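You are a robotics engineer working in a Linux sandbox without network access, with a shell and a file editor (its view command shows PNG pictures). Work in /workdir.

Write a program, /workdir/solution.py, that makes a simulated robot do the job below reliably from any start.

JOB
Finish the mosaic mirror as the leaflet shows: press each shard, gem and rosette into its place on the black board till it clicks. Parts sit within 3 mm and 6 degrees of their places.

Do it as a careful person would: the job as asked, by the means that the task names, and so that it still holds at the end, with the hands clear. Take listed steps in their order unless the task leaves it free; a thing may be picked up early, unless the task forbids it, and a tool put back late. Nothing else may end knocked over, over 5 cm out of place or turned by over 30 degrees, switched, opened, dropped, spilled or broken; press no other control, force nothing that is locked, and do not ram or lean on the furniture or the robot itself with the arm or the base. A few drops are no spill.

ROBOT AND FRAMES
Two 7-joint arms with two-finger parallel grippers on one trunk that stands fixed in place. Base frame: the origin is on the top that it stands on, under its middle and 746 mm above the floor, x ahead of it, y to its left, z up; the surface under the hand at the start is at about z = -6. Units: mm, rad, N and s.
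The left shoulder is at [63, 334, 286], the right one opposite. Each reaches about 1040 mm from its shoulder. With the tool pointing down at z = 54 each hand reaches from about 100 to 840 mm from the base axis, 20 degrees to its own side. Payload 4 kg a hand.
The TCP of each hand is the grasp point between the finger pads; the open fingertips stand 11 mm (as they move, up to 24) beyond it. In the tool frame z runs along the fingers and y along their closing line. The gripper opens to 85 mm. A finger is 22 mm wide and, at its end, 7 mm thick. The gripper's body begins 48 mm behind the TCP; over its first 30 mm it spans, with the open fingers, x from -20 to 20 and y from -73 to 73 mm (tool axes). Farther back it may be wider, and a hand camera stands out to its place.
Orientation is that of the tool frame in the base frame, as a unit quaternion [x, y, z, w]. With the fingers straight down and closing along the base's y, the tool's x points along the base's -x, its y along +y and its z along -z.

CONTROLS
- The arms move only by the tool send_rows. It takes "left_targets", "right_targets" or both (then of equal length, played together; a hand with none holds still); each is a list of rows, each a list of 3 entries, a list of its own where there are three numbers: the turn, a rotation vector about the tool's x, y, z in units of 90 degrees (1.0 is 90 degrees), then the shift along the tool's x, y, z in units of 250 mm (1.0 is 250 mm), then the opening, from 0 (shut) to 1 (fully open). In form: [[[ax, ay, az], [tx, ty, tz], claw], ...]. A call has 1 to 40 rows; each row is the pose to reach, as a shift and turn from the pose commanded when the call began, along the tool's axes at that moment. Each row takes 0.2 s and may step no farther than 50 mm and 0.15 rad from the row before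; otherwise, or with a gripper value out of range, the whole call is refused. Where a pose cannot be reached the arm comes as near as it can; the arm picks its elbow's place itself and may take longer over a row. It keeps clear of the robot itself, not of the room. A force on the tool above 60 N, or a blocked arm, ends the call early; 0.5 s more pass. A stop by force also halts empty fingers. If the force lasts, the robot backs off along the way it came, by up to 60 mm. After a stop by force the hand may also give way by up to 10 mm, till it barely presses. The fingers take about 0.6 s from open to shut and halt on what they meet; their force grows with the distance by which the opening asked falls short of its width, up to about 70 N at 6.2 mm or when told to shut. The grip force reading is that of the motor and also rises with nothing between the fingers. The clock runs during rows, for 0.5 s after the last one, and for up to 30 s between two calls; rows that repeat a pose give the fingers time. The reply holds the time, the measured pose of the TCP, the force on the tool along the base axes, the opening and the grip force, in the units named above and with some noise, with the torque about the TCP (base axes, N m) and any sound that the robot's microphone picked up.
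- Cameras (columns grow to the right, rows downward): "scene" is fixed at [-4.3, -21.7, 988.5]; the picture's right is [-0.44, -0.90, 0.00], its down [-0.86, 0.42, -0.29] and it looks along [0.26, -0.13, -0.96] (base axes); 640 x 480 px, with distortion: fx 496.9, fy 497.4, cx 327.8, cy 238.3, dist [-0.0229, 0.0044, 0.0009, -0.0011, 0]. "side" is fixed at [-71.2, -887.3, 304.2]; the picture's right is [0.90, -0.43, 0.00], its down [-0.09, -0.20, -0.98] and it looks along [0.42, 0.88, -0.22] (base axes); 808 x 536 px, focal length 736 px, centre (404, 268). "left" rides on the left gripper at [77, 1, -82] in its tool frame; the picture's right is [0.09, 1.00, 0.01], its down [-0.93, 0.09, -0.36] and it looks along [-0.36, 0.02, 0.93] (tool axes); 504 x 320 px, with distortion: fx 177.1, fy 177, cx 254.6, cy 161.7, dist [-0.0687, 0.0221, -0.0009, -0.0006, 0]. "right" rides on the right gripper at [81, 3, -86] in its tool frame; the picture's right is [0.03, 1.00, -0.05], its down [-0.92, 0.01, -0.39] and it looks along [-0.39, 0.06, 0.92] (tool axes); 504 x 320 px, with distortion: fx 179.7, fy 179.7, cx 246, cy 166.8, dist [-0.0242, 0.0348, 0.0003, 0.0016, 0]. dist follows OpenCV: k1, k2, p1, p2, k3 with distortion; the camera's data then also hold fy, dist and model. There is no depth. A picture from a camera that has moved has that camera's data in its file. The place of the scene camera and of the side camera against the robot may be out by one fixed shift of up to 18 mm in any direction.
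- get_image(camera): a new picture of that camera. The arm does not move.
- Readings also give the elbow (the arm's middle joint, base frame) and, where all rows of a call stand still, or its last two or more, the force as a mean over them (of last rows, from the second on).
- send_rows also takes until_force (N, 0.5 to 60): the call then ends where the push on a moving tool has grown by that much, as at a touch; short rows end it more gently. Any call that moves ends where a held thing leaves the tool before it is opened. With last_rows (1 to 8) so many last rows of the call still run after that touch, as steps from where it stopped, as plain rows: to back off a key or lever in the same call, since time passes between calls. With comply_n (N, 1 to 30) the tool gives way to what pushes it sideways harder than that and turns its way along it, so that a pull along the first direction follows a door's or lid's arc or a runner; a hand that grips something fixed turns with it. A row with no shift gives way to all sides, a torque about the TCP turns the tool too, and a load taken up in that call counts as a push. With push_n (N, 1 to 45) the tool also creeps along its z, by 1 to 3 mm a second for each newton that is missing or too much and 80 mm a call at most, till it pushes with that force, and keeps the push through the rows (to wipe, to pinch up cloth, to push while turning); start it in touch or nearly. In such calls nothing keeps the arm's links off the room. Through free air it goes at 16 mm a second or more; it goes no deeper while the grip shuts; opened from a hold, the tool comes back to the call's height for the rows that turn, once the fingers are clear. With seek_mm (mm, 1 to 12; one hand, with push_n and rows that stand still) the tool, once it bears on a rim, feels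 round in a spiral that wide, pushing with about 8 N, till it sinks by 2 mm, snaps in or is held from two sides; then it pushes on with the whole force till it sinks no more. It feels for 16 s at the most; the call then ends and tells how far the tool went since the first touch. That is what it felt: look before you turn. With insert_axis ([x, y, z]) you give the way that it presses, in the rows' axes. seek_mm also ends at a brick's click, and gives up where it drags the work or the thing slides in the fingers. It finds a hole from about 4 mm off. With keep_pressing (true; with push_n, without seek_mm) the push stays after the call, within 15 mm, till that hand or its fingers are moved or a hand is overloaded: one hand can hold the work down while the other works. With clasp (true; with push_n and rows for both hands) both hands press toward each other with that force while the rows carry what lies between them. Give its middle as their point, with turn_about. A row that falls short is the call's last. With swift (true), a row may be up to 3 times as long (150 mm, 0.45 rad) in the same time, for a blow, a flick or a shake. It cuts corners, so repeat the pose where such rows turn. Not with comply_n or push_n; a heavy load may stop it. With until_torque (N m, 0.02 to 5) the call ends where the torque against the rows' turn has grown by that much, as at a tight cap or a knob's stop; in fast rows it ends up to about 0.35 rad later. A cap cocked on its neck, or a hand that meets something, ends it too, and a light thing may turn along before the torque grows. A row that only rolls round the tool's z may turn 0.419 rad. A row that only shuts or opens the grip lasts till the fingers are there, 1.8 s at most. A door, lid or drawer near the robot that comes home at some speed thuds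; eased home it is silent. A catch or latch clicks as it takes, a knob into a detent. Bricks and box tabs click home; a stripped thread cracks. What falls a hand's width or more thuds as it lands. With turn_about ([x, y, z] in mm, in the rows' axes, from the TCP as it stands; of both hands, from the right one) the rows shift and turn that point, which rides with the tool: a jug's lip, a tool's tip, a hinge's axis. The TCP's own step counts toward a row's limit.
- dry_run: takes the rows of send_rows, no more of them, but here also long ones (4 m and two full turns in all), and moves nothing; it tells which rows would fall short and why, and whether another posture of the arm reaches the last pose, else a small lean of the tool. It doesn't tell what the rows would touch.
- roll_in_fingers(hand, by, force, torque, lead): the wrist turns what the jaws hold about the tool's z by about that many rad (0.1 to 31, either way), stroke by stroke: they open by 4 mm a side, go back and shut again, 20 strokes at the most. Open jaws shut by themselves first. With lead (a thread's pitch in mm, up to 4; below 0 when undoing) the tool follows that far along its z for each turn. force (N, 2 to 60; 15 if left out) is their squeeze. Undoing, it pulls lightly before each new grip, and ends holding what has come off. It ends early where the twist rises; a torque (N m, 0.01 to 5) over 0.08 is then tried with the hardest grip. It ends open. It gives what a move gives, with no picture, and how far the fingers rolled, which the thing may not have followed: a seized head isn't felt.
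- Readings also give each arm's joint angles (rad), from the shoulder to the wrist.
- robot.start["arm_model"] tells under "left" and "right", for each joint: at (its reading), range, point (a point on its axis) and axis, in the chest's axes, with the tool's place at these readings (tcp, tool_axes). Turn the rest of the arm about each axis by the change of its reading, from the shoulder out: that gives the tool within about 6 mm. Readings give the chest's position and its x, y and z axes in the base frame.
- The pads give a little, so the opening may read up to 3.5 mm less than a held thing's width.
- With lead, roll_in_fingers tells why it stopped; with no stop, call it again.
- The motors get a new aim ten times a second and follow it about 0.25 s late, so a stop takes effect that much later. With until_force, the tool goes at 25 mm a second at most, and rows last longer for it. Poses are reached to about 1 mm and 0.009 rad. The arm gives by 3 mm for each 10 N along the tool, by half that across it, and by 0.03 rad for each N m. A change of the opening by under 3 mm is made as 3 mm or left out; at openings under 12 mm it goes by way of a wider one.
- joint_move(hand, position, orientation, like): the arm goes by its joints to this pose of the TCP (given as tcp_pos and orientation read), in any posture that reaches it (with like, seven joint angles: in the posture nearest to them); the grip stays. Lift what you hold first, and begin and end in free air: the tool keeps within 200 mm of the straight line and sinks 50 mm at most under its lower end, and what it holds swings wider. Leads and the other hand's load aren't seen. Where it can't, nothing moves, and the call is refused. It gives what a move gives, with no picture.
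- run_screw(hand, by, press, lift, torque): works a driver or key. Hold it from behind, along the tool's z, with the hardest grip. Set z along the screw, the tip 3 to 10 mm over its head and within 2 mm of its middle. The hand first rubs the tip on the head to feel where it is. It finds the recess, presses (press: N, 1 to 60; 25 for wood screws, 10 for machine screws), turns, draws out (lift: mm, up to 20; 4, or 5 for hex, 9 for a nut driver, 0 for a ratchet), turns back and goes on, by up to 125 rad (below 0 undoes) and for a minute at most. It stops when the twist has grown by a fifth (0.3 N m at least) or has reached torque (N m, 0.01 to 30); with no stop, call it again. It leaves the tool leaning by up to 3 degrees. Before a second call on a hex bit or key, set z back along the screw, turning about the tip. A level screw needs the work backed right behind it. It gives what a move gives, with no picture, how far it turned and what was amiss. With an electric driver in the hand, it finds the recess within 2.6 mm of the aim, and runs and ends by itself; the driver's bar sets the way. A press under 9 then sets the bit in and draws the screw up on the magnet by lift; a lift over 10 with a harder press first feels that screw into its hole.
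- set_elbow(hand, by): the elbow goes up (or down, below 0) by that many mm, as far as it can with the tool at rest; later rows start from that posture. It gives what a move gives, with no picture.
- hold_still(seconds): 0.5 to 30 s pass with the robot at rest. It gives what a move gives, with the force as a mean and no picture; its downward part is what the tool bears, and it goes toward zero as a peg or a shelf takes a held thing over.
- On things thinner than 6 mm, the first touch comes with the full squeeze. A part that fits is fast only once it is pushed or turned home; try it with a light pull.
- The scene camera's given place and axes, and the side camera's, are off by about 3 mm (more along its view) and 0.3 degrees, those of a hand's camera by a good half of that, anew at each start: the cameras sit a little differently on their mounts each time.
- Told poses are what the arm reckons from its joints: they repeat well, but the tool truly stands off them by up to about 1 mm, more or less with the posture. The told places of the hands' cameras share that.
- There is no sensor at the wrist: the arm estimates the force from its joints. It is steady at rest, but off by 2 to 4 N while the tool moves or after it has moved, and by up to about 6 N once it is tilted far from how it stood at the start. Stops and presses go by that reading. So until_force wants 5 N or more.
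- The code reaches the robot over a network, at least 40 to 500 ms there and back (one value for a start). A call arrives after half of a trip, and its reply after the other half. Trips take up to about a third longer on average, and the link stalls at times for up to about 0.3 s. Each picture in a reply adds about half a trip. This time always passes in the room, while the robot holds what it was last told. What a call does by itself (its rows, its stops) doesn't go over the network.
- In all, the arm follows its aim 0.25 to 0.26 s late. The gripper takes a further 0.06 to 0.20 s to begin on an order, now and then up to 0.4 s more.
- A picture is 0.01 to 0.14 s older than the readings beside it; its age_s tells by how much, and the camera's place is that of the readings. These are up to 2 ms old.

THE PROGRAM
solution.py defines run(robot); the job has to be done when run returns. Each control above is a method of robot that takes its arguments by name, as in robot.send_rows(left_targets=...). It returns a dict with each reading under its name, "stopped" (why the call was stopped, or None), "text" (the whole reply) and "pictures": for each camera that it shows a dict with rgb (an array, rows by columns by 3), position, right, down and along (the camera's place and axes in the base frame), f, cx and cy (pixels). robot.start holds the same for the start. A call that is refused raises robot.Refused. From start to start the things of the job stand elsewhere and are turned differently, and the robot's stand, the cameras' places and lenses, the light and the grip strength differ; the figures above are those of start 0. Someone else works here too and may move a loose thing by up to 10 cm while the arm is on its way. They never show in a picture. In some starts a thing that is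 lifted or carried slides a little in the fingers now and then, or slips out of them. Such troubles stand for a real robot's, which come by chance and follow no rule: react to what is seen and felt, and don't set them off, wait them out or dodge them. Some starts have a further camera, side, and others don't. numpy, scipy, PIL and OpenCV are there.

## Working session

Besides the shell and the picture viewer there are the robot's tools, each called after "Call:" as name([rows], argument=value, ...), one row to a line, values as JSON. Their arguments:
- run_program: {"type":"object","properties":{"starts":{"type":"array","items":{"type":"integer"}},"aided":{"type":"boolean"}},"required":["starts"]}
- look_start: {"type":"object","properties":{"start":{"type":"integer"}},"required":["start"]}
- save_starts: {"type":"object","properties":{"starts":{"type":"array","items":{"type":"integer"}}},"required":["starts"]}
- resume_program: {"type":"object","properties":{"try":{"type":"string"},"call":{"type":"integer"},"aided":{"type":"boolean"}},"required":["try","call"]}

Start 0 reads:
t: 0.0
left_tcp_pos: [543.1, -24.1, 293.4]
left_orientation: [-0.001, 1.0, 0.0, 0.001]
left_contact_force: [0.0, 0.0, 0.0]
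left_torque: [0.0, 0.0, 0.0]
left_grip_width: 85.2
left_finger_force: 0.0
left_joint angles: [0.59, 0.747, -0.106, 0.805, 0.073, 1.592, 2.473]
left_elbow: [300.1, 175.9, 595.0]
right_tcp_pos: [381.5, -447.3, 329.9]
right_orientation: [-0.001, 1.0, -0.001, 0.001]
right_contact_force: [0.0, 0.0, 0.0]
right_torque: [0.0, 0.0, 0.0]
right_grip_width: 85.2
right_finger_force: 0.0
right_joint angles: [0.883, 0.291, 1.592, 1.73, -0.295, 1.422, -2.388]
right_elbow: [149.9, -239.1, 687.1]
chest position: [0.1, 0.0, 285.9]
chest axes: [[1.0, 0.0004, 0.0], [-0.0004, 1.0, 0.0], [0.0, 0.0, 1.0]]
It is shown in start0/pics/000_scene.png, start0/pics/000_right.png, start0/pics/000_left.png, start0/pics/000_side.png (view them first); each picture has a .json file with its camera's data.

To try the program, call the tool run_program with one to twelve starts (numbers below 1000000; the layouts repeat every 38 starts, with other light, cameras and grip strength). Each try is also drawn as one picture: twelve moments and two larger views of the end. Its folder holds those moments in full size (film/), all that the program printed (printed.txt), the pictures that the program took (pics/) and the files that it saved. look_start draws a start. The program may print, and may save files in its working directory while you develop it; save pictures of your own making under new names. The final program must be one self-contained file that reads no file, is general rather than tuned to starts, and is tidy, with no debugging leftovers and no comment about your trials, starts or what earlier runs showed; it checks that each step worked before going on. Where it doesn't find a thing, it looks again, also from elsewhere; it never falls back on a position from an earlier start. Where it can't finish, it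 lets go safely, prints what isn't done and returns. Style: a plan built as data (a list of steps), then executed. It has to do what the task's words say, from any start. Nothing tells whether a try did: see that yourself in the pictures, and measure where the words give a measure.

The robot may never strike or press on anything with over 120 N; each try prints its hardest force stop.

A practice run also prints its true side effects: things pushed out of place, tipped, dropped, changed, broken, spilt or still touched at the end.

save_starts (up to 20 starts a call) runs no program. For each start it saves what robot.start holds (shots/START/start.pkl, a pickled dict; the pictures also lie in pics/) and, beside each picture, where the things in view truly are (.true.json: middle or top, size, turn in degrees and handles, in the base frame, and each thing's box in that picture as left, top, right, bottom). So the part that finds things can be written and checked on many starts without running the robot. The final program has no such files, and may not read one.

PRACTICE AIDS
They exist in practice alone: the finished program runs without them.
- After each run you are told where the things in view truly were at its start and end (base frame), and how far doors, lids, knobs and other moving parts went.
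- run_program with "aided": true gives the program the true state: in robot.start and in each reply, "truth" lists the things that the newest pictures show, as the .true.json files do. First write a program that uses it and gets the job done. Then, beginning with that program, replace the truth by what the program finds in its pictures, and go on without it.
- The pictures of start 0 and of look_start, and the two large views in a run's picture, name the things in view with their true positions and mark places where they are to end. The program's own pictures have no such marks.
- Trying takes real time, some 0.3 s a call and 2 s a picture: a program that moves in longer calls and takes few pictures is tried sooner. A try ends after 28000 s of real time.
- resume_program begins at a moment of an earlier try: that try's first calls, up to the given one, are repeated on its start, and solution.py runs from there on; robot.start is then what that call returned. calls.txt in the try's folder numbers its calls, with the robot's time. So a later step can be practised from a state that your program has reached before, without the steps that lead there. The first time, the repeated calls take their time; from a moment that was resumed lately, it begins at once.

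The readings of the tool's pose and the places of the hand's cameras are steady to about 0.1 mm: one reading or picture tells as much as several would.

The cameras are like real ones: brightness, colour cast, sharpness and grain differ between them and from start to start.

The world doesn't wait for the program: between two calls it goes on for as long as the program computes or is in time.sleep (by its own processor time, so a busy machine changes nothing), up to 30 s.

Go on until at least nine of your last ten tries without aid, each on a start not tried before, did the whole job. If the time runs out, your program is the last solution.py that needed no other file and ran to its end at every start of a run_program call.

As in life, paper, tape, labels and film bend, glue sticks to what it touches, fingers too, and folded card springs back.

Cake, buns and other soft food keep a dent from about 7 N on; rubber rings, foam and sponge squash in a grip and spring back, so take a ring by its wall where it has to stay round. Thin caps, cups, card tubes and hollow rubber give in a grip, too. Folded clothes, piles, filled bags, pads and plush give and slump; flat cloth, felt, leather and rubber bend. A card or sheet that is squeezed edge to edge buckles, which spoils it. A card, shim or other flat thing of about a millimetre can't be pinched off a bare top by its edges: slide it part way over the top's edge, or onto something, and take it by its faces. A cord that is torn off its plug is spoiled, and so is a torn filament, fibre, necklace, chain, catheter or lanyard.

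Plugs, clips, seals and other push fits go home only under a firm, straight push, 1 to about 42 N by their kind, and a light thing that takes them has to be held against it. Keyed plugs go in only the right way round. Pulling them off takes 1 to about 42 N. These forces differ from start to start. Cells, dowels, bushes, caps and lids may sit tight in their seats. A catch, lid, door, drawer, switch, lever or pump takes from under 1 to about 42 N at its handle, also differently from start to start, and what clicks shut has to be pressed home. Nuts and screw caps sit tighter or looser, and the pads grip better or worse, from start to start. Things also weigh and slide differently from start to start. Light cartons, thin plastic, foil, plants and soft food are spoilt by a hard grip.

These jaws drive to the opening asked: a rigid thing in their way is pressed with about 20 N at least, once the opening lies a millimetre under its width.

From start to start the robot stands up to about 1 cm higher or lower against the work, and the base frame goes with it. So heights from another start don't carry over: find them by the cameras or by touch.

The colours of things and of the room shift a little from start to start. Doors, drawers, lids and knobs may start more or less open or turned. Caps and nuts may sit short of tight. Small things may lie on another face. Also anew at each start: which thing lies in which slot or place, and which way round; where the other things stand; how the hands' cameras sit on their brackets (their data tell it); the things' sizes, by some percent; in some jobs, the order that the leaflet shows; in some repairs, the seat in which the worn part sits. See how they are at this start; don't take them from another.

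```bash
cd /workdir && ls -laR . | head -50 && cat start0/pics/*.json; nproc; free -g; python3 -c "import cv2,scipy,numpy;print(cv2.__version__,scipy.__version__,numpy.__version__)"; pip list 2>/dev/null
```

```text
.:
total 16
drwxr-xr-x  4 agent agent 4096 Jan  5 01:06 .
drwxr-xr-x 22 root  root  4096 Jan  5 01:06 ..
drwxr-xr-x  2 agent agent 4096 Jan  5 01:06 pics
drwxr-xr-x  3 agent agent 4096 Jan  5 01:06 start0

./pics:
total 8
drwxr-xr-x 2 agent agent 4096 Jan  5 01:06 .
drwxr-xr-x 4 agent agent 4096 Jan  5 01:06 ..

./start0:
total 12
drwxr-xr-x 3 agent agent 4096 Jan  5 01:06 .
drwxr-xr-x 4 agent agent 4096 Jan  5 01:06 ..
drwxr-xr-x 2 agent agent 4096 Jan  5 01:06 pics

./start0/pics:
total 1536
drwxr-xr-x 2 agent agent   4096 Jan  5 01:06 .
drwxr-xr-x 3 agent agent   4096 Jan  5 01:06 ..
-rw-r--r-- 1 agent agent    276 Jan  1  1970 000_left.json
-rw-r--r-- 1 agent agent 220916 Jan  1  1970 000_left.png
-rw-r--r-- 1 agent agent    273 Jan  1  1970 000_right.json
-rw-r--r-- 1 agent agent 258022 Jan  1  1970 000_right.png
-rw-r--r-- 1 agent agent    274 Jan  1  1970 000_scene.json
-rw-r--r-- 1 agent agent 491814 Jan  1  1970 000_scene.png
-rw-r--r-- 1 agent agent    195 Jan  1  1970 000_side.json
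-rw-r--r-- 1 agent agent 573002 Jan  1  1970 000_side.png
{"position": [465.3, -23.4, 374.3], "right": [-0.0948, 0.9954, -0.0146], "down": [0.9286, 0.0936, 0.3589], "along": [0.3587, 0.0204, -0.9333], "f": 177.1, "cx": 254.6, "cy": 161.7, "fy": 177.0, "dist": [-0.0687, 0.0221, -0.0009, -0.0006, 0], "model": "radial", "age_s": 0.014}{"position": [301.6, -444.1, 415.9], "right": [-0.0355, 0.9981, 0.0497], "down": [0.9206, 0.0133, 0.3903], "along": [0.389, 0.0596, -0.9193], "f": 179.7, "cx": 246.0, "cy": 166.8, "fy": 179.7, "dist": [-0.0242, 0.0348, 0.0003, 0.0016, 0], "model": "radial", "age_s": 0.038}{"position": [-4.3, -21.7, 988.5], "right": [-0.4405, -0.8978, 0.0], "down": [-0.8589, 0.4214, -0.2912], "along": [0.2614, -0.1283, -0.9567], "f": 496.9, "cx": 327.8, "cy": 238.3, "fy": 497.4, "dist": [-0.0229, 0.0044, 0.0009, -0.0011, 0], "model": "radial", "age_s": 0.114}{"position": [-71.2, -887.3, 304.2], "right": [0.9038, -0.428, 0.0], "down": [-0.0945, -0.1995, -0.9753], "along": [0.4175, 0.8815, -0.2208], "f": 736.3, "cx": 404.0, "cy": 268.0, "age_s": 0.072}2
               total        used        free      shared  buff/cache   available
Mem:               3           0           3           0           0           3
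Swap:              0           0           0
4.12.0 1.16.1 2.3.5
```

View /workdir/start0/pics/000_scene.png

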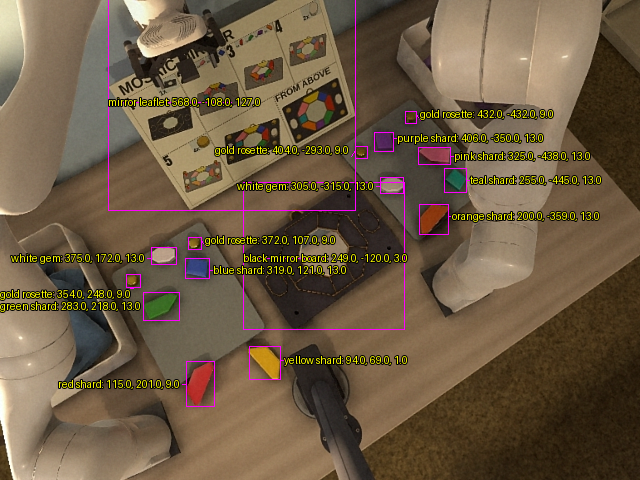

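View /workdir/start0/pics/000_right.png

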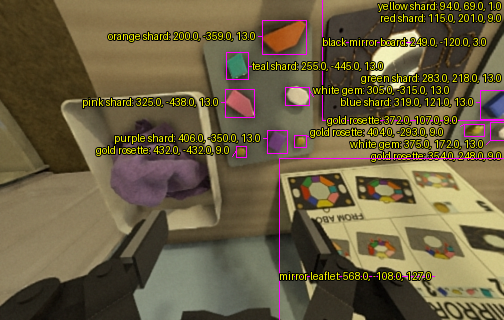

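View /workdir/start0/pics/000_left.png

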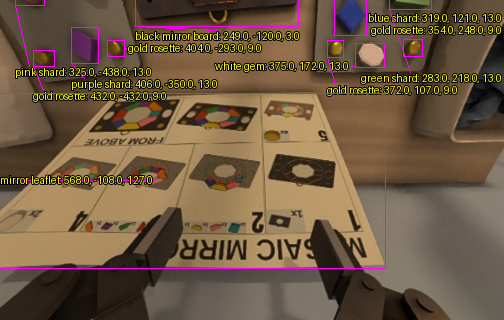

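View /workdir/start0/pics/000_side.png

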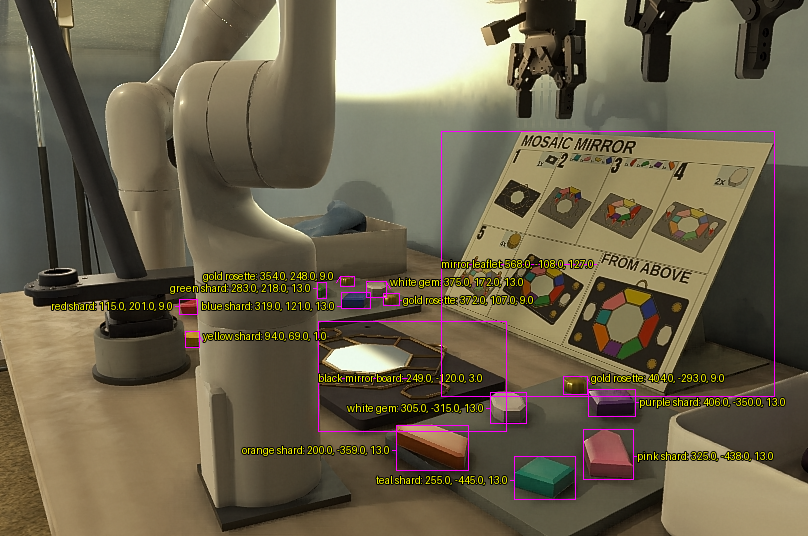

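Call:
save_starts(starts=[0,1,2,3,4,5,6,7,8,9,10,11,12,13,14,15,16,17,18,19])

```text
shots/0: start.pkl, pics/000_scene.true.json, pics/000_right.true.json, pics/000_left.true.json, pics/000_side.true.json
shots/1: start.pkl, pics/000_scene.true.json, pics/000_right.true.json, pics/000_left.true.json, pics/000_side.true.json
shots/2: start.pkl, pics/000_scene.true.json, pics/000_right.true.json, pics/000_left.true.json, pics/000_side.true.json
shots/3: start.pkl, pics/000_scene.true.json, pics/000_right.true.json, pics/000_left.true.json, pics/000_side.true.json
shots/4: start.pkl, pics/000_scene.true.json, pics/000_right.true.json, pics/000_left.true.json, pics/000_side.true.json
shots/5: start.pkl, pics/000_scene.true.json, pics/000_right.true.json, pics/000_left.true.json, pics/000_side.true.json
shots/6: start.pkl, pics/000_scene.true.json, pics/000_right.true.json, pics/000_left.true.json, pics/000_side.true.json
shots/7: start.pkl, pics/000_scene.true.json, pics/000_right.true.json, pics/000_left.true.json, pics/000_side.true.json
shots/8: start.pkl, pics/000_scene.true.json, pics/000_right.true.json, pics/000_left.true.json, pics/000_side.true.json
shots/9: start.pkl, pics/000_scene.true.json, pics/000_right.true.json, pics/000_left.true.json, pics/000_side.true.json
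shots/10: start.pkl, pics/000_scene.true.json, pics/000_right.true.json, pics/000_left.true.json, pics/000_side.true.json
shots/11: start.pkl, pics/000_scene.true.json, pics/000_right.true.json, pics/000_left.true.json, pics/000_side.true.json
shots/12: start.pkl, pics/000_scene.true.json, pics/000_right.true.json, pics/000_left.true.json, pics/000_side.true.json
shots/13: start.pkl, pics/000_scene.true.json, pics/000_right.true.json, pics/000_left.true.json, pics/000_side.true.json
shots/14: start.pkl, pics/000_scene.true.json, pics/000_right.true.json, pics/000_left.true.json, pics/000_side.true.json
shots/15: start.pkl, pics/000_scene.true.json, pics/000_right.true.json, pics/000_left.true.json, pics/000_side.true.json
shots/16: start.pkl, pics/000_scene.true.json, pics/000_right.true.json, pics/000_left.true.json, pics/000_side.true.json
shots/17: start.pkl, pics/000_scene.true.json, pics/000_right.true.json, pics/000_left.true.json, pics/000_side.true.json
shots/18: start.pkl, pics/000_scene.true.json, pics/000_right.true.json, pics/000_left.true.json, pics/000_side.true.json
shots/19: start.pkl, pics/000_scene.true.json, pics/000_right.true.json, pics/000_left.true.json, pics/000_side.true.json
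```

```bash
cd /workdir; ls -R shots | head -40; cat shots/0/pics/*scene*.true.json
```

```text
shots:
0
1
10
11
12
13
14
15
16
17
18
19
2
3
4
5
6
7
8
9

shots/0:
pics
start.pkl

shots/0/pics:
000_left.json
000_left.png
000_left.true.json
000_right.json
000_right.png
000_right.true.json
000_scene.json
000_scene.png
000_scene.true.json
000_side.json
000_side.png
000_side.true.json

{"time_s": 0.0, "things": [{"name": "black mirror board", "centre": [249.0, -120.0, 3.0], "size": [278.0, 210.0, 18.0], "yaw": -81.0, "tilt": 0, "foot_top_z": [-6.0, 12.0], "box": [243, 182, 404, 329]}, {"name": "blue shard", "centre": [319.0, 121.0, 13.0], "size": [49.0, 54.0, 15.0], "yaw": 99.0, "tilt": 0, "foot_top_z": [5.0, 20.0], "box": [185, 258, 209, 278]}, {"name": "yellow shard", "centre": [94.0, 69.0, 1.0], "size": [82.0, 33.0, 15.0], "yaw": 18.0, "tilt": 0, "foot_top_z": [-6.0, 9.0], "box": [249, 346, 280, 379]}, {"name": "pink shard", "centre": [325.0, -438.0, 13.0], "size": [61.0, 56.0, 15.0], "yaw": -166.0, "tilt": 0, "foot_top_z": [5.0, 20.0], "box": [418, 147, 450, 164]}, {"name": "teal shard", "centre": [255.0, -445.0, 13.0], "size": [33.0, 37.0, 15.0], "yaw": 113.0, "tilt": 0, "foot_top_z": [5.0, 20.0], "box": [444, 168, 466, 192]}, {"name": "orange shard", "centre": [200.0, -359.0, 13.0], "size": [61.0, 62.0, 15.0], "yaw": -23.0, "tilt": 0, "foot_top_z": [5.0, 20.0], "box": [419, 204, 448, 234]}, {"name": "purple shard", "centre": [406.0, -350.0, 13.0], "size": [44.0, 33.0, 15.0], "yaw": 161.0, "tilt": 0, "foot_top_z": [5.0, 20.0], "box": [374, 132, 393, 151]}, {"name": "green shard", "centre": [283.0, 218.0, 13.0], "size": [57.0, 61.0, 15.0], "yaw": 44.0, "tilt": 0, "foot_top_z": [5.0, 20.0], "box": [143, 292, 179, 320]}, {"name": "red shard", "centre": [115.0, 201.0, 9.0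], "size": [33.0, 85.0, 15.0], "yaw": -135.0, "tilt": 13, "foot_top_z": [-7.0, 25.0], "box": [186, 361, 214, 406]}, {"name": "white gem", "centre": [375.0, 172.0, 13.0], "size": [31.0, 46.0, 15.0], "yaw": -18.0, "tilt": 0, "foot_top_z": [5.0, 20.0], "box": [151, 247, 176, 264]}, {"name": "white gem", "centre": [305.0, -315.0, 13.0], "size": [31.0, 46.0, 15.0], "yaw": 156.0, "tilt": 0, "foot_top_z": [5.0, 20.0], "box": [380, 177, 403, 193]}, {"name": "gold rosette", "centre": [354.0, 248.0, 9.0], "size": [24.0, 24.0, 21.0], "yaw": 6.0, "tilt": 0, "foot_top_z": [-2.0, 19.0], "box": [126, 274, 140, 287]}, {"name": "gold rosette", "centre": [404.0, -293.0, 9.0], "size": [24.0, 24.0, 21.0], "yaw": -51.0, "tilt": 0, "foot_top_z": [-2.0, 19.0], "box": [355, 146, 367, 158]}, {"name": "gold rosette", "centre": [372.0, 107.0, 9.0], "size": [24.0, 24.0, 21.0], "yaw": -103.0, "tilt": 0, "foot_top_z": [-2.0, 19.0], "box": [188, 237, 201, 249]}, {"name": "gold rosette", "centre": [432.0, -432.0, 9.0], "size": [24.0, 24.0, 21.0], "yaw": -106.0, "tilt": 0, "foot_top_z": [-2.0, 19.0], "box": [405, 111, 416, 123]}, {"name": "mirror leaflet", "centre": [568.0, -108.0, 127.0], "size": [420.0, 193.0, 265.0], "yaw": -84.0, "tilt": 0, "foot_top_z": [-6.0, 259.0], "box": [108, -10, 355, 210]}]}
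```

```bash
cd /workdir && mkdir -p v && python3 -c "
import pickle,cv2,numpy as np
d=pickle.load(open('shots/0/start.pkl','rb'))
for k,v in d.items():
    if k!='pictures': print(k,':',v)
for k,v in d['pictures'].items(): print(k,{a:(b if a!='rgb' else b.shape) for a,b in v.items()})
for k,v in d['pictures'].items():
    cv2.imwrite(f'v/s0_{k}.png',cv2.resize(v['rgb'][:,:,::-1],None,fx=2.4,fy=2.4,interpolation=cv2.INTER_CUBIC))
ims=[]
for s in range(20):
    d=pickle.load(open(f'shots/{s}/start.pkl','rb'))
    print(s,{k:v['rgb'].shape for k,v in d['pictures'].items()},d['pictures']['scene']['position'],d['pictures']['scene']['f'],d['left_tcp_pos'],d['right_tcp_pos'])
"

```

```text
stopped : None
text : t: 0.0
left_tcp_pos: [543.1, -24.1, 293.4]
left_orientation: [-0.001, 1.0, 0.0, 0.001]
left_contact_force: [0.0, 0.0, 0.0]
left_torque: [0.0, 0.0, 0.0]
left_grip_width: 85.2
left_finger_force: 0.0
left_joint angles: [0.59, 0.747, -0.106, 0.805, 0.073, 1.592, 2.473]
left_elbow: [300.1, 175.9, 595.0]
right_tcp_pos: [381.5, -447.3, 329.9]
right_orientation: [-0.001, 1.0, -0.001, 0.001]
right_contact_force: [0.0, 0.0, 0.0]
right_torque: [0.0, 0.0, 0.0]
right_grip_width: 85.2
right_finger_force: 0.0
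right_joint angles: [0.883, 0.291, 1.592, 1.73, -0.295, 1.422, -2.388]
right_elbow: [149.9, -239.1, 687.1]
chest position: [0.1, 0.0, 285.9]
chest axes: [[1.0, 0.0004, 0.0], [-0.0004, 1.0, 0.0], [0.0, 0.0, 1.0]]
t : 0.0
left_tcp_pos : [543.1, -24.1, 293.4]
left_orientation : [-0.001, 1.0, 0.0, 0.001]
left_contact_force : [0.0, 0.0, 0.0]
left_torque : [0.0, 0.0, 0.0]
left_grip_width : 85.2
left_finger_force : 0.0
left_joint angles : [0.59, 0.747, -0.106, 0.805, 0.073, 1.592, 2.473]
left_elbow : [300.1, 175.9, 595.0]
right_tcp_pos : [381.5, -447.3, 329.9]
right_orientation : [-0.001, 1.0, -0.001, 0.001]
right_contact_force : [0.0, 0.0, 0.0]
right_torque : [0.0, 0.0, 0.0]
right_grip_width : 85.2
right_finger_force : 0.0
right_joint angles : [0.883, 0.291, 1.592, 1.73, -0.295, 1.422, -2.388]
right_elbow : [149.9, -239.1, 687.1]
chest position : [0.1, 0.0, 285.9]
chest axes : [[1.0, 0.0004, 0.0], [-0.0004, 1.0, 0.0], [0.0, 0.0, 1.0]]
arm_model : {'left': {'at': [0.59027, 0.74648, -0.10681, 0.80407, 0.07313, 1.59174, 2.47348], 'range': [[-3.05433, 3.05433], [-2.19911, 2.19911], [-3.05433, 3.05433], [0.03491, 2.53073], [-3.05433, 3.05433], [-2.04204, 2.04204], [-3.05433, 3.05433]], 'point': [[60.0, 330.0, -128.3], [63.0, 334.5, 0.0], [185.2, 260.2, 154.5], [300.0, 175.7, 309.4], [459.7, 41.8, 314.6], [542.8, -23.9, 317.1], [543.0, -24.1, 149.6]], 'axis': [[0.0, 0.0, -1.0], [0.5566, 0.8308, 0.0], [0.5641, -0.378, 0.7341], [0.6185, 0.7825, -0.0724], [0.7854, -0.6186, 0.023], [0.6188, 0.7856, 0.0006], [0.002, -0.0008, -1.0]], 'slides': [False, False, False, False, False, False, False], 'tcp': [543.3, -24.3, 7.6], 'tool_axes': [[-1.0, -0.0009, -0.002], [-0.0009, 1.0, -0.0008], [0.002, -0.0008, -1.0]]}, 'right': {'at': [0.88349, 0.29199, 1.59157, 1.72997, -0.29496, 1.42262, -2.38744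], 'range': [[-3.05433, 3.05433], [-2.19911, 2.19911], [-3.05433, 3.05433], [0.03491, 2.53073], [-3.05433, 3.05433], [-2.04204, 2.04204], [-3.05433, 3.05433]], 'point': [[60.0, -330.0, -128.3], [64.2, -333.4, 0.0], [107.5, -290.6, 201.5], [149.9, -239.2, 401.2], [304.3, -375.6, 368.9], [380.8, -447.2, 353.5], [381.2, -447.3, 186.0]], 'axis': [[0.0, 0.0, 1.0], [-0.7729, 0.6345, 0.0], [-0.1826, -0.2225, -0.9577], [0.6236, 0.7268, -0.2878], [-0.7216, 0.6768, 0.1458], [0.6841, 0.7294, -0.0001], [-0.0013, 0.0014, 1.0]], 'slides': [False, False, False, False, False, False, False], 'tcp': [381.3, -447.5, 44.0], 'tool_axes': [[-1.0, -0.0008, -0.0013], [-0.0008, 1.0, -0.0014], [0.0013, -0.0014, -1.0]]}}
scene {'position': array([ -4.3, -21.7, 988.5]), 'right': array([-0.4405, -0.8978,  0.    ]), 'down': array([-0.8589,  0.4214, -0.2912]), 'along': array([ 0.2614, -0.1283, -0.9567]), 'f': 496.9, 'cx': 327.8, 'cy': 238.3, 'fy': 497.4, 'dist': array([-0.0229,  0.0044,  0.0009, -0.0011,  0.    ]), 'model': 'radial', 'age_s': 0.114, 'rgb': (480, 640, 3)}
right {'position': array([ 301.6, -444.1,  415.9]), 'right': array([-0.0355,  0.9981,  0.0497]), 'down': array([0.9206, 0.0133, 0.3903]), 'along': array([ 0.389 ,  0.0596, -0.9193]), 'f': 179.7, 'cx': 246.0, 'cy': 166.8, 'fy': 179.7, 'dist': array([-0.0242,  0.0348,  0.0003,  0.0016,  0.    ]), 'model': 'radial', 'age_s': 0.038, 'rgb': (320, 504, 3)}
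left {'position': array([465.3, -23.4, 374.3]), 'right': array([-0.0948,  0.9954, -0.0146]), 'down': array([0.9286, 0.0936, 0.3589]), 'along': array([ 0.3587,  0.0204, -0.9333]), 'f': 177.1, 'cx': 254.6, 'cy': 161.7, 'fy': 177.0, 'dist': array([-0.0687,  0.0221, -0.0009, -0.0006,  0.    ]), 'model': 'radial', 'age_s': 0.014, 'rgb': (320, 504, 3)}
side {'position': array([ -71.2, -887.3,  304.2]), 'right': array([ 0.9038, -0.428 ,  0.    ]), 'down': array([-0.0945, -0.1995, -0.9753]), 'along': array([ 0.4175,  0.8815, -0.2208]), 'f': 736.3, 'cx': 404.0, 'cy': 268.0, 'age_s': 0.072, 'rgb': (536, 808, 3)}
0 {'scene': (480, 640, 3), 'right': (320, 504, 3), 'left': (320, 504, 3), 'side': (536, 808, 3)} [ -4.3 -21.7 988.5] 496.9 [543.1, -24.1, 293.4] [381.5, -447.3, 329.9]
1 {'scene': (480, 640, 3), 'right': (320, 504, 3), 'left': (320, 504, 3), 'side': (536, 808, 3)} [-31.7 -27.8 982.6] 586.0 [407.8, 408.2, 276.2] [374.1, -38.7, 340.1]
2 {'scene': (480, 640, 3), 'right': (320, 504, 3), 'left': (320, 504, 3), 'side': (536, 808, 3)} [  59.9  -15.4 1054.4] 558.3 [493.2, 228.8, 308.3] [429.8, -163.2, 285.6]
3 {'scene': (480, 640, 3), 'right': (320, 504, 3), 'left': (320, 504, 3), 'side': (536, 808, 3)} [ 110.8  -98.4 1029.4] 608.8 [437.0, 144.2, 334.5] [476.9, -260.2, 243.6]
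4 {'scene': (480, 640, 3), 'right': (320, 504, 3), 'left': (320, 504, 3), 'side': (536, 808, 3)} [  82.5 -144.7 1014.6] 528.9 [504.9, 199.4, 286.3] [436.8, -145.8, 260.7]
5 {'scene': (480, 640, 3), 'right': (320, 504, 3), 'left': (320, 504, 3), 'side': (536, 808, 3)} [   8.2   20.6 1043.2] 596.8 [496.6, 416.0, 288.6] [456.6, -55.3, 251.7]
6 {'scene': (480, 640, 3), 'right': (320, 504, 3), 'left': (320, 504, 3), 'side': (536, 808, 3)} [ 168.3 -169.3 1093.2] 591.8 [452.3, 79.8, 318.6] [304.3, -725.9, 281.9]
7 {'scene': (480, 640, 3), 'right': (320, 504, 3), 'left': (320, 504, 3), 'side': (536, 808, 3)} [ -2.3 -13.  976.6] 614.9 [458.9, 291.0, 250.5] [497.8, -219.1, 290.3]
8 {'scene': (480, 640, 3), 'right': (320, 504, 3), 'left': (320, 504, 3), 'side': (536, 808, 3)} [  91.2  121.9 1019.1] 618.6 [424.4, 340.1, 270.9] [374.1, -38.0, 327.4]
9 {'scene': (480, 640, 3), 'right': (320, 504, 3), 'left': (320, 504, 3), 'side': (536, 808, 3)} [   4.5   25.7 1015.2] 587.2 [448.3, 103.2, 236.5] [460.5, -290.2, 274.7]
10 {'scene': (480, 640, 3), 'right': (320, 504, 3), 'left': (320, 504, 3), 'side': (536, 808, 3)} [-144.6  -36.5 1330.6] 596.8 [487.5, 240.6, 325.8] [443.8, -119.9, 257.6]
11 {'scene': (480, 640, 3), 'right': (320, 504, 3), 'left': (320, 504, 3), 'side': (536, 808, 3)} [ 314.8   66.5 1153.4] 448.3 [375.2, -30.3, 251.3] [485.0, -562.6, 307.0]
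12 {'scene': (480, 640, 3), 'right': (320, 504, 3), 'left': (320, 504, 3), 'side': (536, 808, 3)} [ 127.9   -4.  1050.4] 621.1 [445.7, 116.0, 235.7] [529.9, -414.6, 289.2]
13 {'scene': (480, 640, 3), 'right': (320, 504, 3), 'left': (320, 504, 3), 'side': (536, 808, 3)} [ 194.6  -32.7 1038.2] 549.2 [436.4, 146.0, 265.5] [483.6, -248.5, 267.3]
14 {'scene': (480, 640, 3), 'right': (320, 504, 3), 'left': (320, 504, 3), 'side': (536, 808, 3)} [-32.2 -55.6 969.6] 587.0 [412.3, 203.0, 341.9] [368.8, -73.5, 322.2]
15 {'scene': (480, 640, 3), 'right': (320, 504, 3), 'left': (320, 504, 3), 'side': (536, 808, 3)} [  41.2   49.7 1003.4] 477.4 [375.2, 26.9, 271.5] [422.4, -418.5, 305.5]
16 {'scene': (480, 640, 3), 'right': (320, 504, 3), 'left': (320, 504, 3), 'side': (536, 808, 3)} [  41.6   98.2 1013.9] 551.3 [440.5, 132.4, 341.1] [570.4, -421.3, 236.3]
17 {'scene': (480, 640, 3), 'right': (320, 504, 3), 'left': (320, 504, 3), 'side': (536, 808, 3)} [ 128.8  -95.8 1052.7] 543.9 [375.4, -6.0, 255.8] [489.8, -463.2, 248.0]
18 {'scene': (480, 640, 3), 'right': (320, 504, 3), 'left': (320, 504, 3), 'side': (536, 808, 3)} [-169.4   15.2 1347.4] 621.1 [461.6, 348.8, 242.9] [536.3, -88.3, 278.2]
19 {'scene': (480, 640, 3), 'right': (320, 504, 3), 'left': (320, 504, 3), 'side': (536, 808, 3)} [ 101.4   39.3 1027.7] 450.9 [542.9, -20.2, 309.0] [439.2, -611.3, 242.9]
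```

View /workdir/v/s0_scene.png

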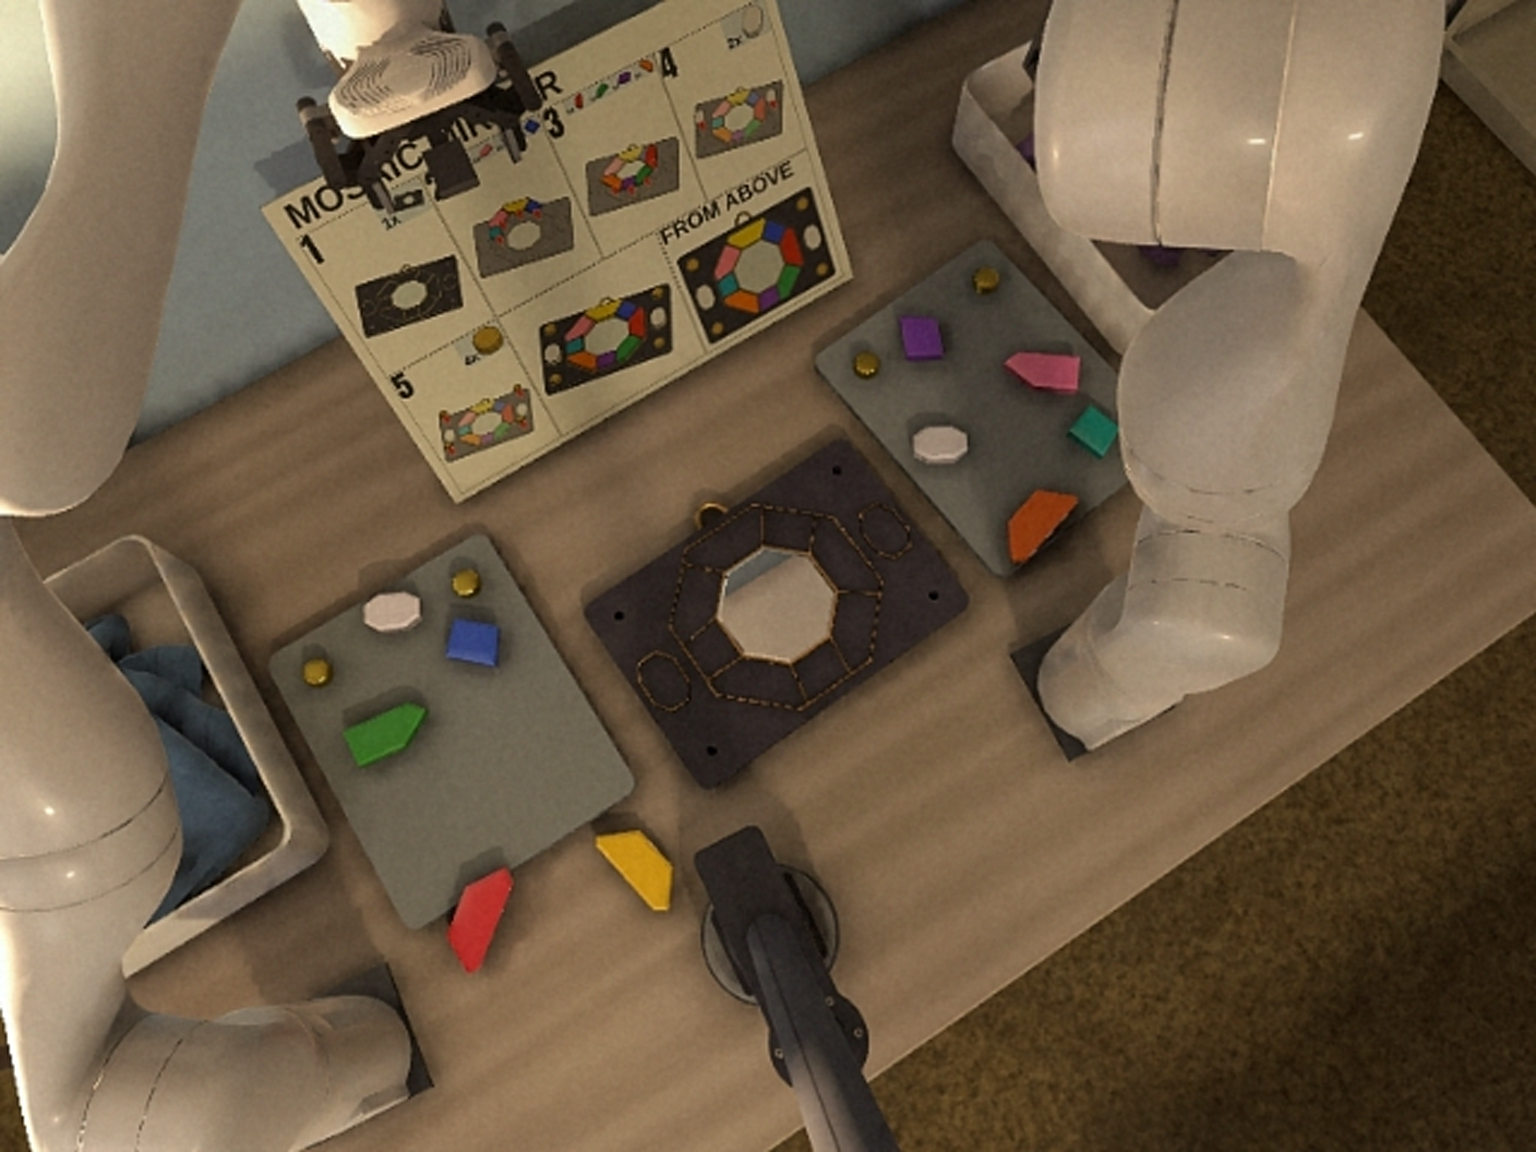

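View /workdir/v/s0_side.png

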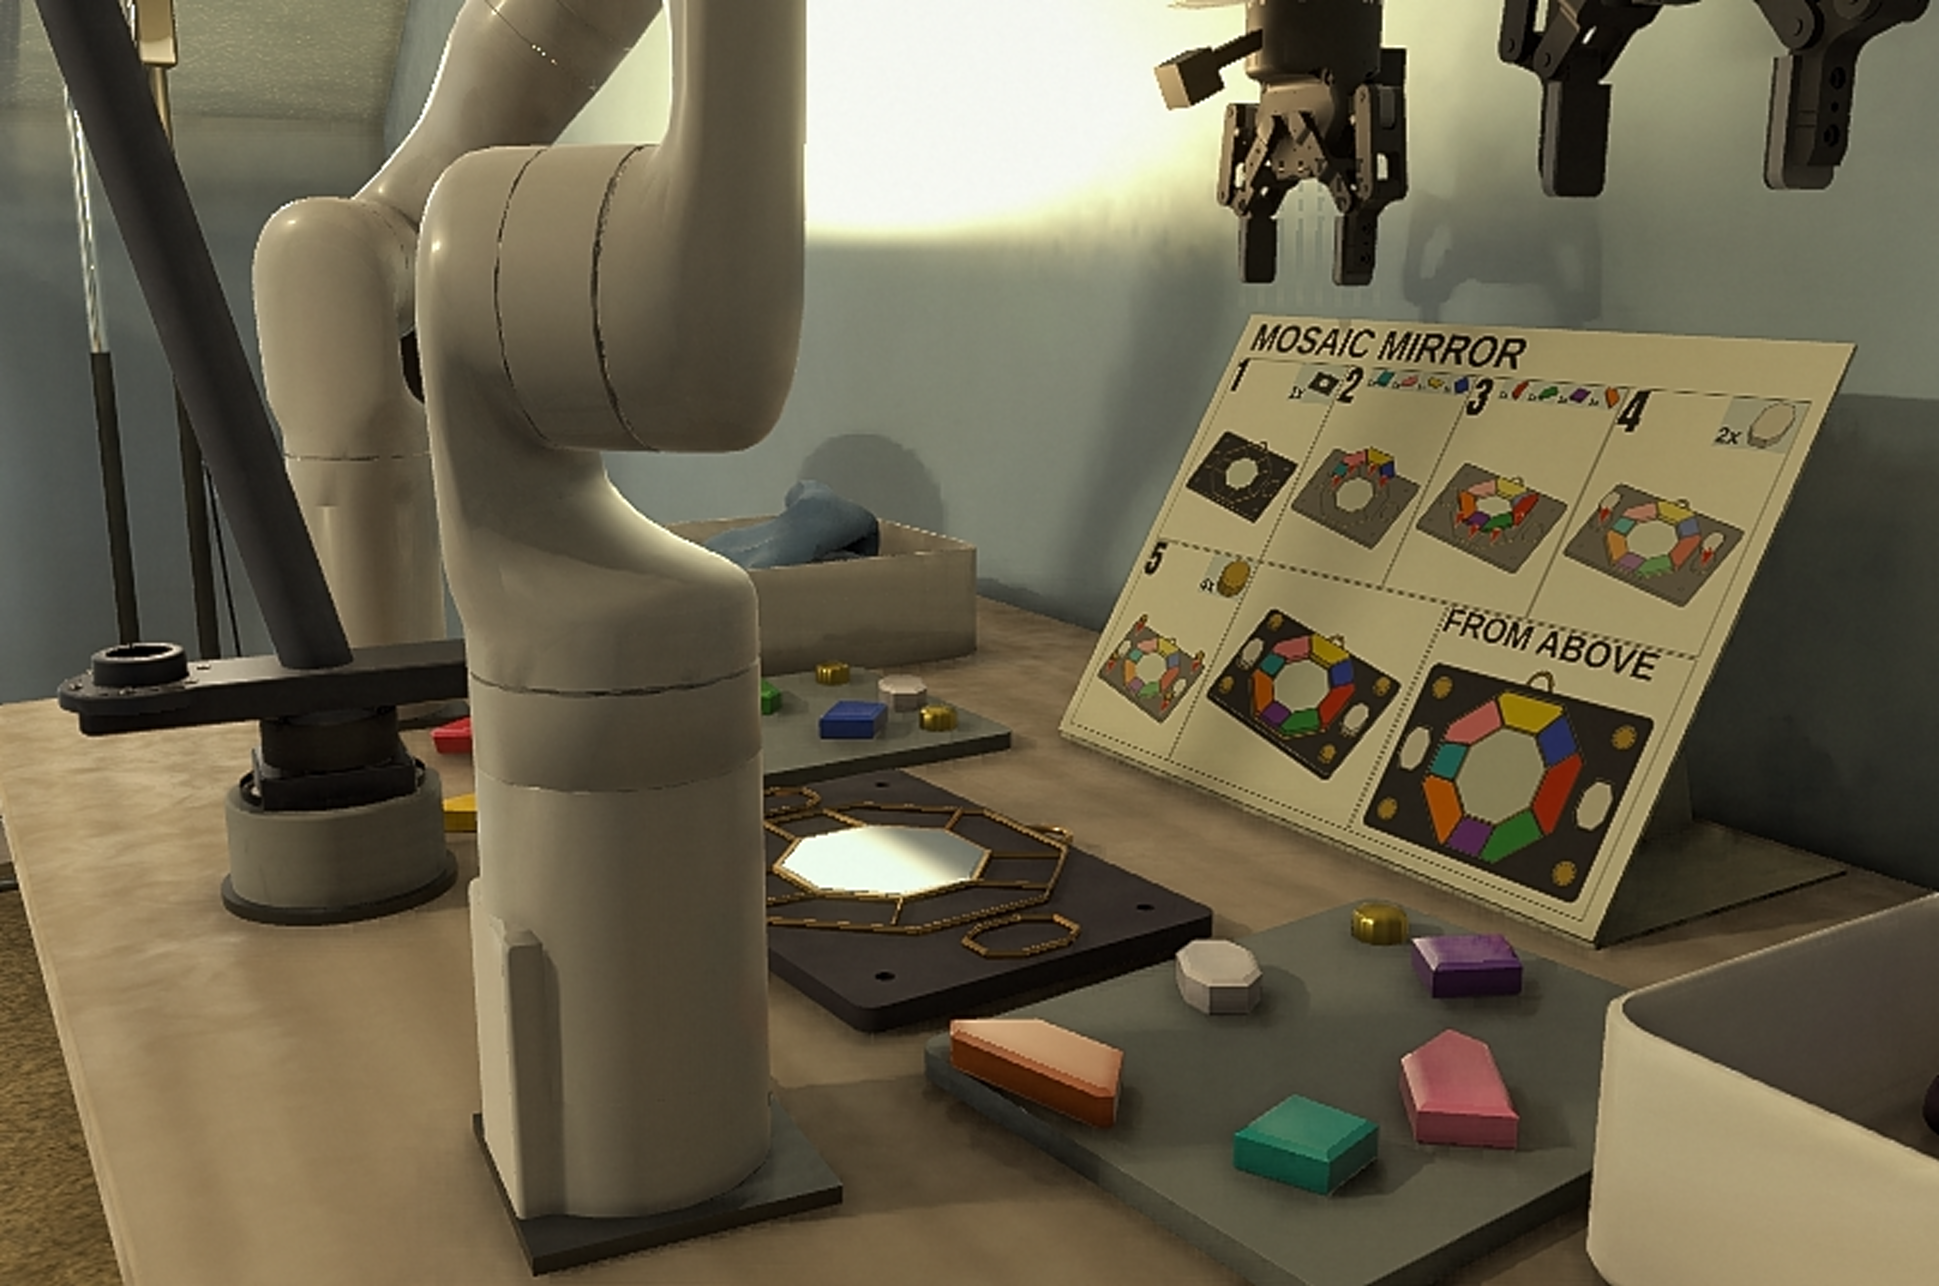

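Call:
save_starts(starts=[20,21,22,23,24,25,26,27,28,29,30,31,32,33,34,35,36,37,38,39])

```text
shots/20: start.pkl, pics/000_scene.true.json, pics/000_right.true.json, pics/000_left.true.json, pics/000_side.true.json
shots/21: start.pkl, pics/000_scene.true.json, pics/000_right.true.json, pics/000_left.true.json, pics/000_side.true.json
shots/22: start.pkl, pics/000_scene.true.json, pics/000_right.true.json, pics/000_left.true.json, pics/000_side.true.json
shots/23: start.pkl, pics/000_scene.true.json, pics/000_right.true.json, pics/000_left.true.json, pics/000_side.true.json
shots/24: start.pkl, pics/000_scene.true.json, pics/000_right.true.json, pics/000_left.true.json, pics/000_side.true.json
shots/25: start.pkl, pics/000_scene.true.json, pics/000_right.true.json, pics/000_left.true.json, pics/000_side.true.json
shots/26: start.pkl, pics/000_scene.true.json, pics/000_right.true.json, pics/000_left.true.json, pics/000_side.true.json
shots/27: start.pkl, pics/000_scene.true.json, pics/000_right.true.json, pics/000_left.true.json, pics/000_side.true.json
shots/28: start.pkl, pics/000_scene.true.json, pics/000_right.true.json, pics/000_left.true.json, pics/000_side.true.json
shots/29: start.pkl, pics/000_scene.true.json, pics/000_right.true.json, pics/000_left.true.json, pics/000_side.true.json
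shots/30: start.pkl, pics/000_scene.true.json, pics/000_right.true.json, pics/000_left.true.json, pics/000_side.true.json
shots/31: start.pkl, pics/000_scene.true.json, pics/000_right.true.json, pics/000_left.true.json, pics/000_side.true.json
shots/32: start.pkl, pics/000_scene.true.json, pics/000_right.true.json, pics/000_left.true.json, pics/000_side.true.json
shots/33: start.pkl, pics/000_scene.true.json, pics/000_right.true.json, pics/000_left.true.json, pics/000_side.true.json
shots/34: start.pkl, pics/000_scene.true.json, pics/000_right.true.json, pics/000_left.true.json, pics/000_side.true.json
shots/35: start.pkl, pics/000_scene.true.json, pics/000_right.true.json, pics/000_left.true.json, pics/000_side.true.json
shots/36: start.pkl, pics/000_scene.true.json, pics/000_right.true.json, pics/000_left.true.json, pics/000_side.true.json
shots/37: start.pkl, pics/000_scene.true.json, pics/000_right.true.json, pics/000_left.true.json, pics/000_side.true.json
shots/38: start.pkl, pics/000_scene.true.json, pics/000_right.true.json, pics/000_left.true.json, pics/000_side.true.json
shots/39: start.pkl, pics/000_scene.true.json, pics/000_right.true.json, pics/000_left.true.json, pics/000_side.true.json
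```

```bash
cd /workdir && python3 -c "
import pickle,cv2,numpy as np,json
for g in range(7):
    ims=[]
    for s in range(g*6,g*6+6):
        if s>=40: ims.append(np.zeros((480,640,3),np.uint8)); continue
        d=pickle.load(open(f'shots/{s}/start.pkl','rb'))
        im=d['pictures']['scene']['rgb'][:,:,::-1].copy()
        cv2.putText(im,str(s),(5,30),0,1,(0,255,255),2)
        ims.append(im)
    cv2.imwrite(f'v/g{g}.png',np.vstack([np.hstack(ims[:3]),np.hstack(ims[3:])]))
import glob
for s in range(40):
    T={}
    for f in glob.glob(f'shots/{s}/pics/*.true.json'):
        for t in json.load(open(f))['things']:
            T[(t['name'],tuple(t.get('centre',t.get('top',[]))))]=t
    b=[t for t in T.values() if 'board' in t['name']][0]
    l=[t for t in T.values() if 'leaflet' in t['name']][0]
    print(s,len(T),len(glob.glob(f'shots/{s}/pics/*.true.json')),b['centre'],b['size'],b['yaw'],b['foot_top_z'],l['centre'],l['yaw'],l['size'],[(t['name'],t['tilt']) for t in T.values() if t['tilt']>0])
"

```

```text
0 16 4 [249.0, -120.0, 3.0] [278.0, 210.0, 18.0] -81.0 [-6.0, 12.0] [568.0, -108.0, 127.0] -84.0 [420.0, 193.0, 265.0] [('red shard', 13)]Traceback (most recent call last):
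  File "<string>", line 19, in <module>
    l=[t for t in T.values() if 'leaflet' in t['name']][0]
      ~~~~~~~~~~~~~~~~~~~~~~~~~~~~~~~~~~~~~~~~~~~~~~~~~^^^
IndexError: list index out of range
```

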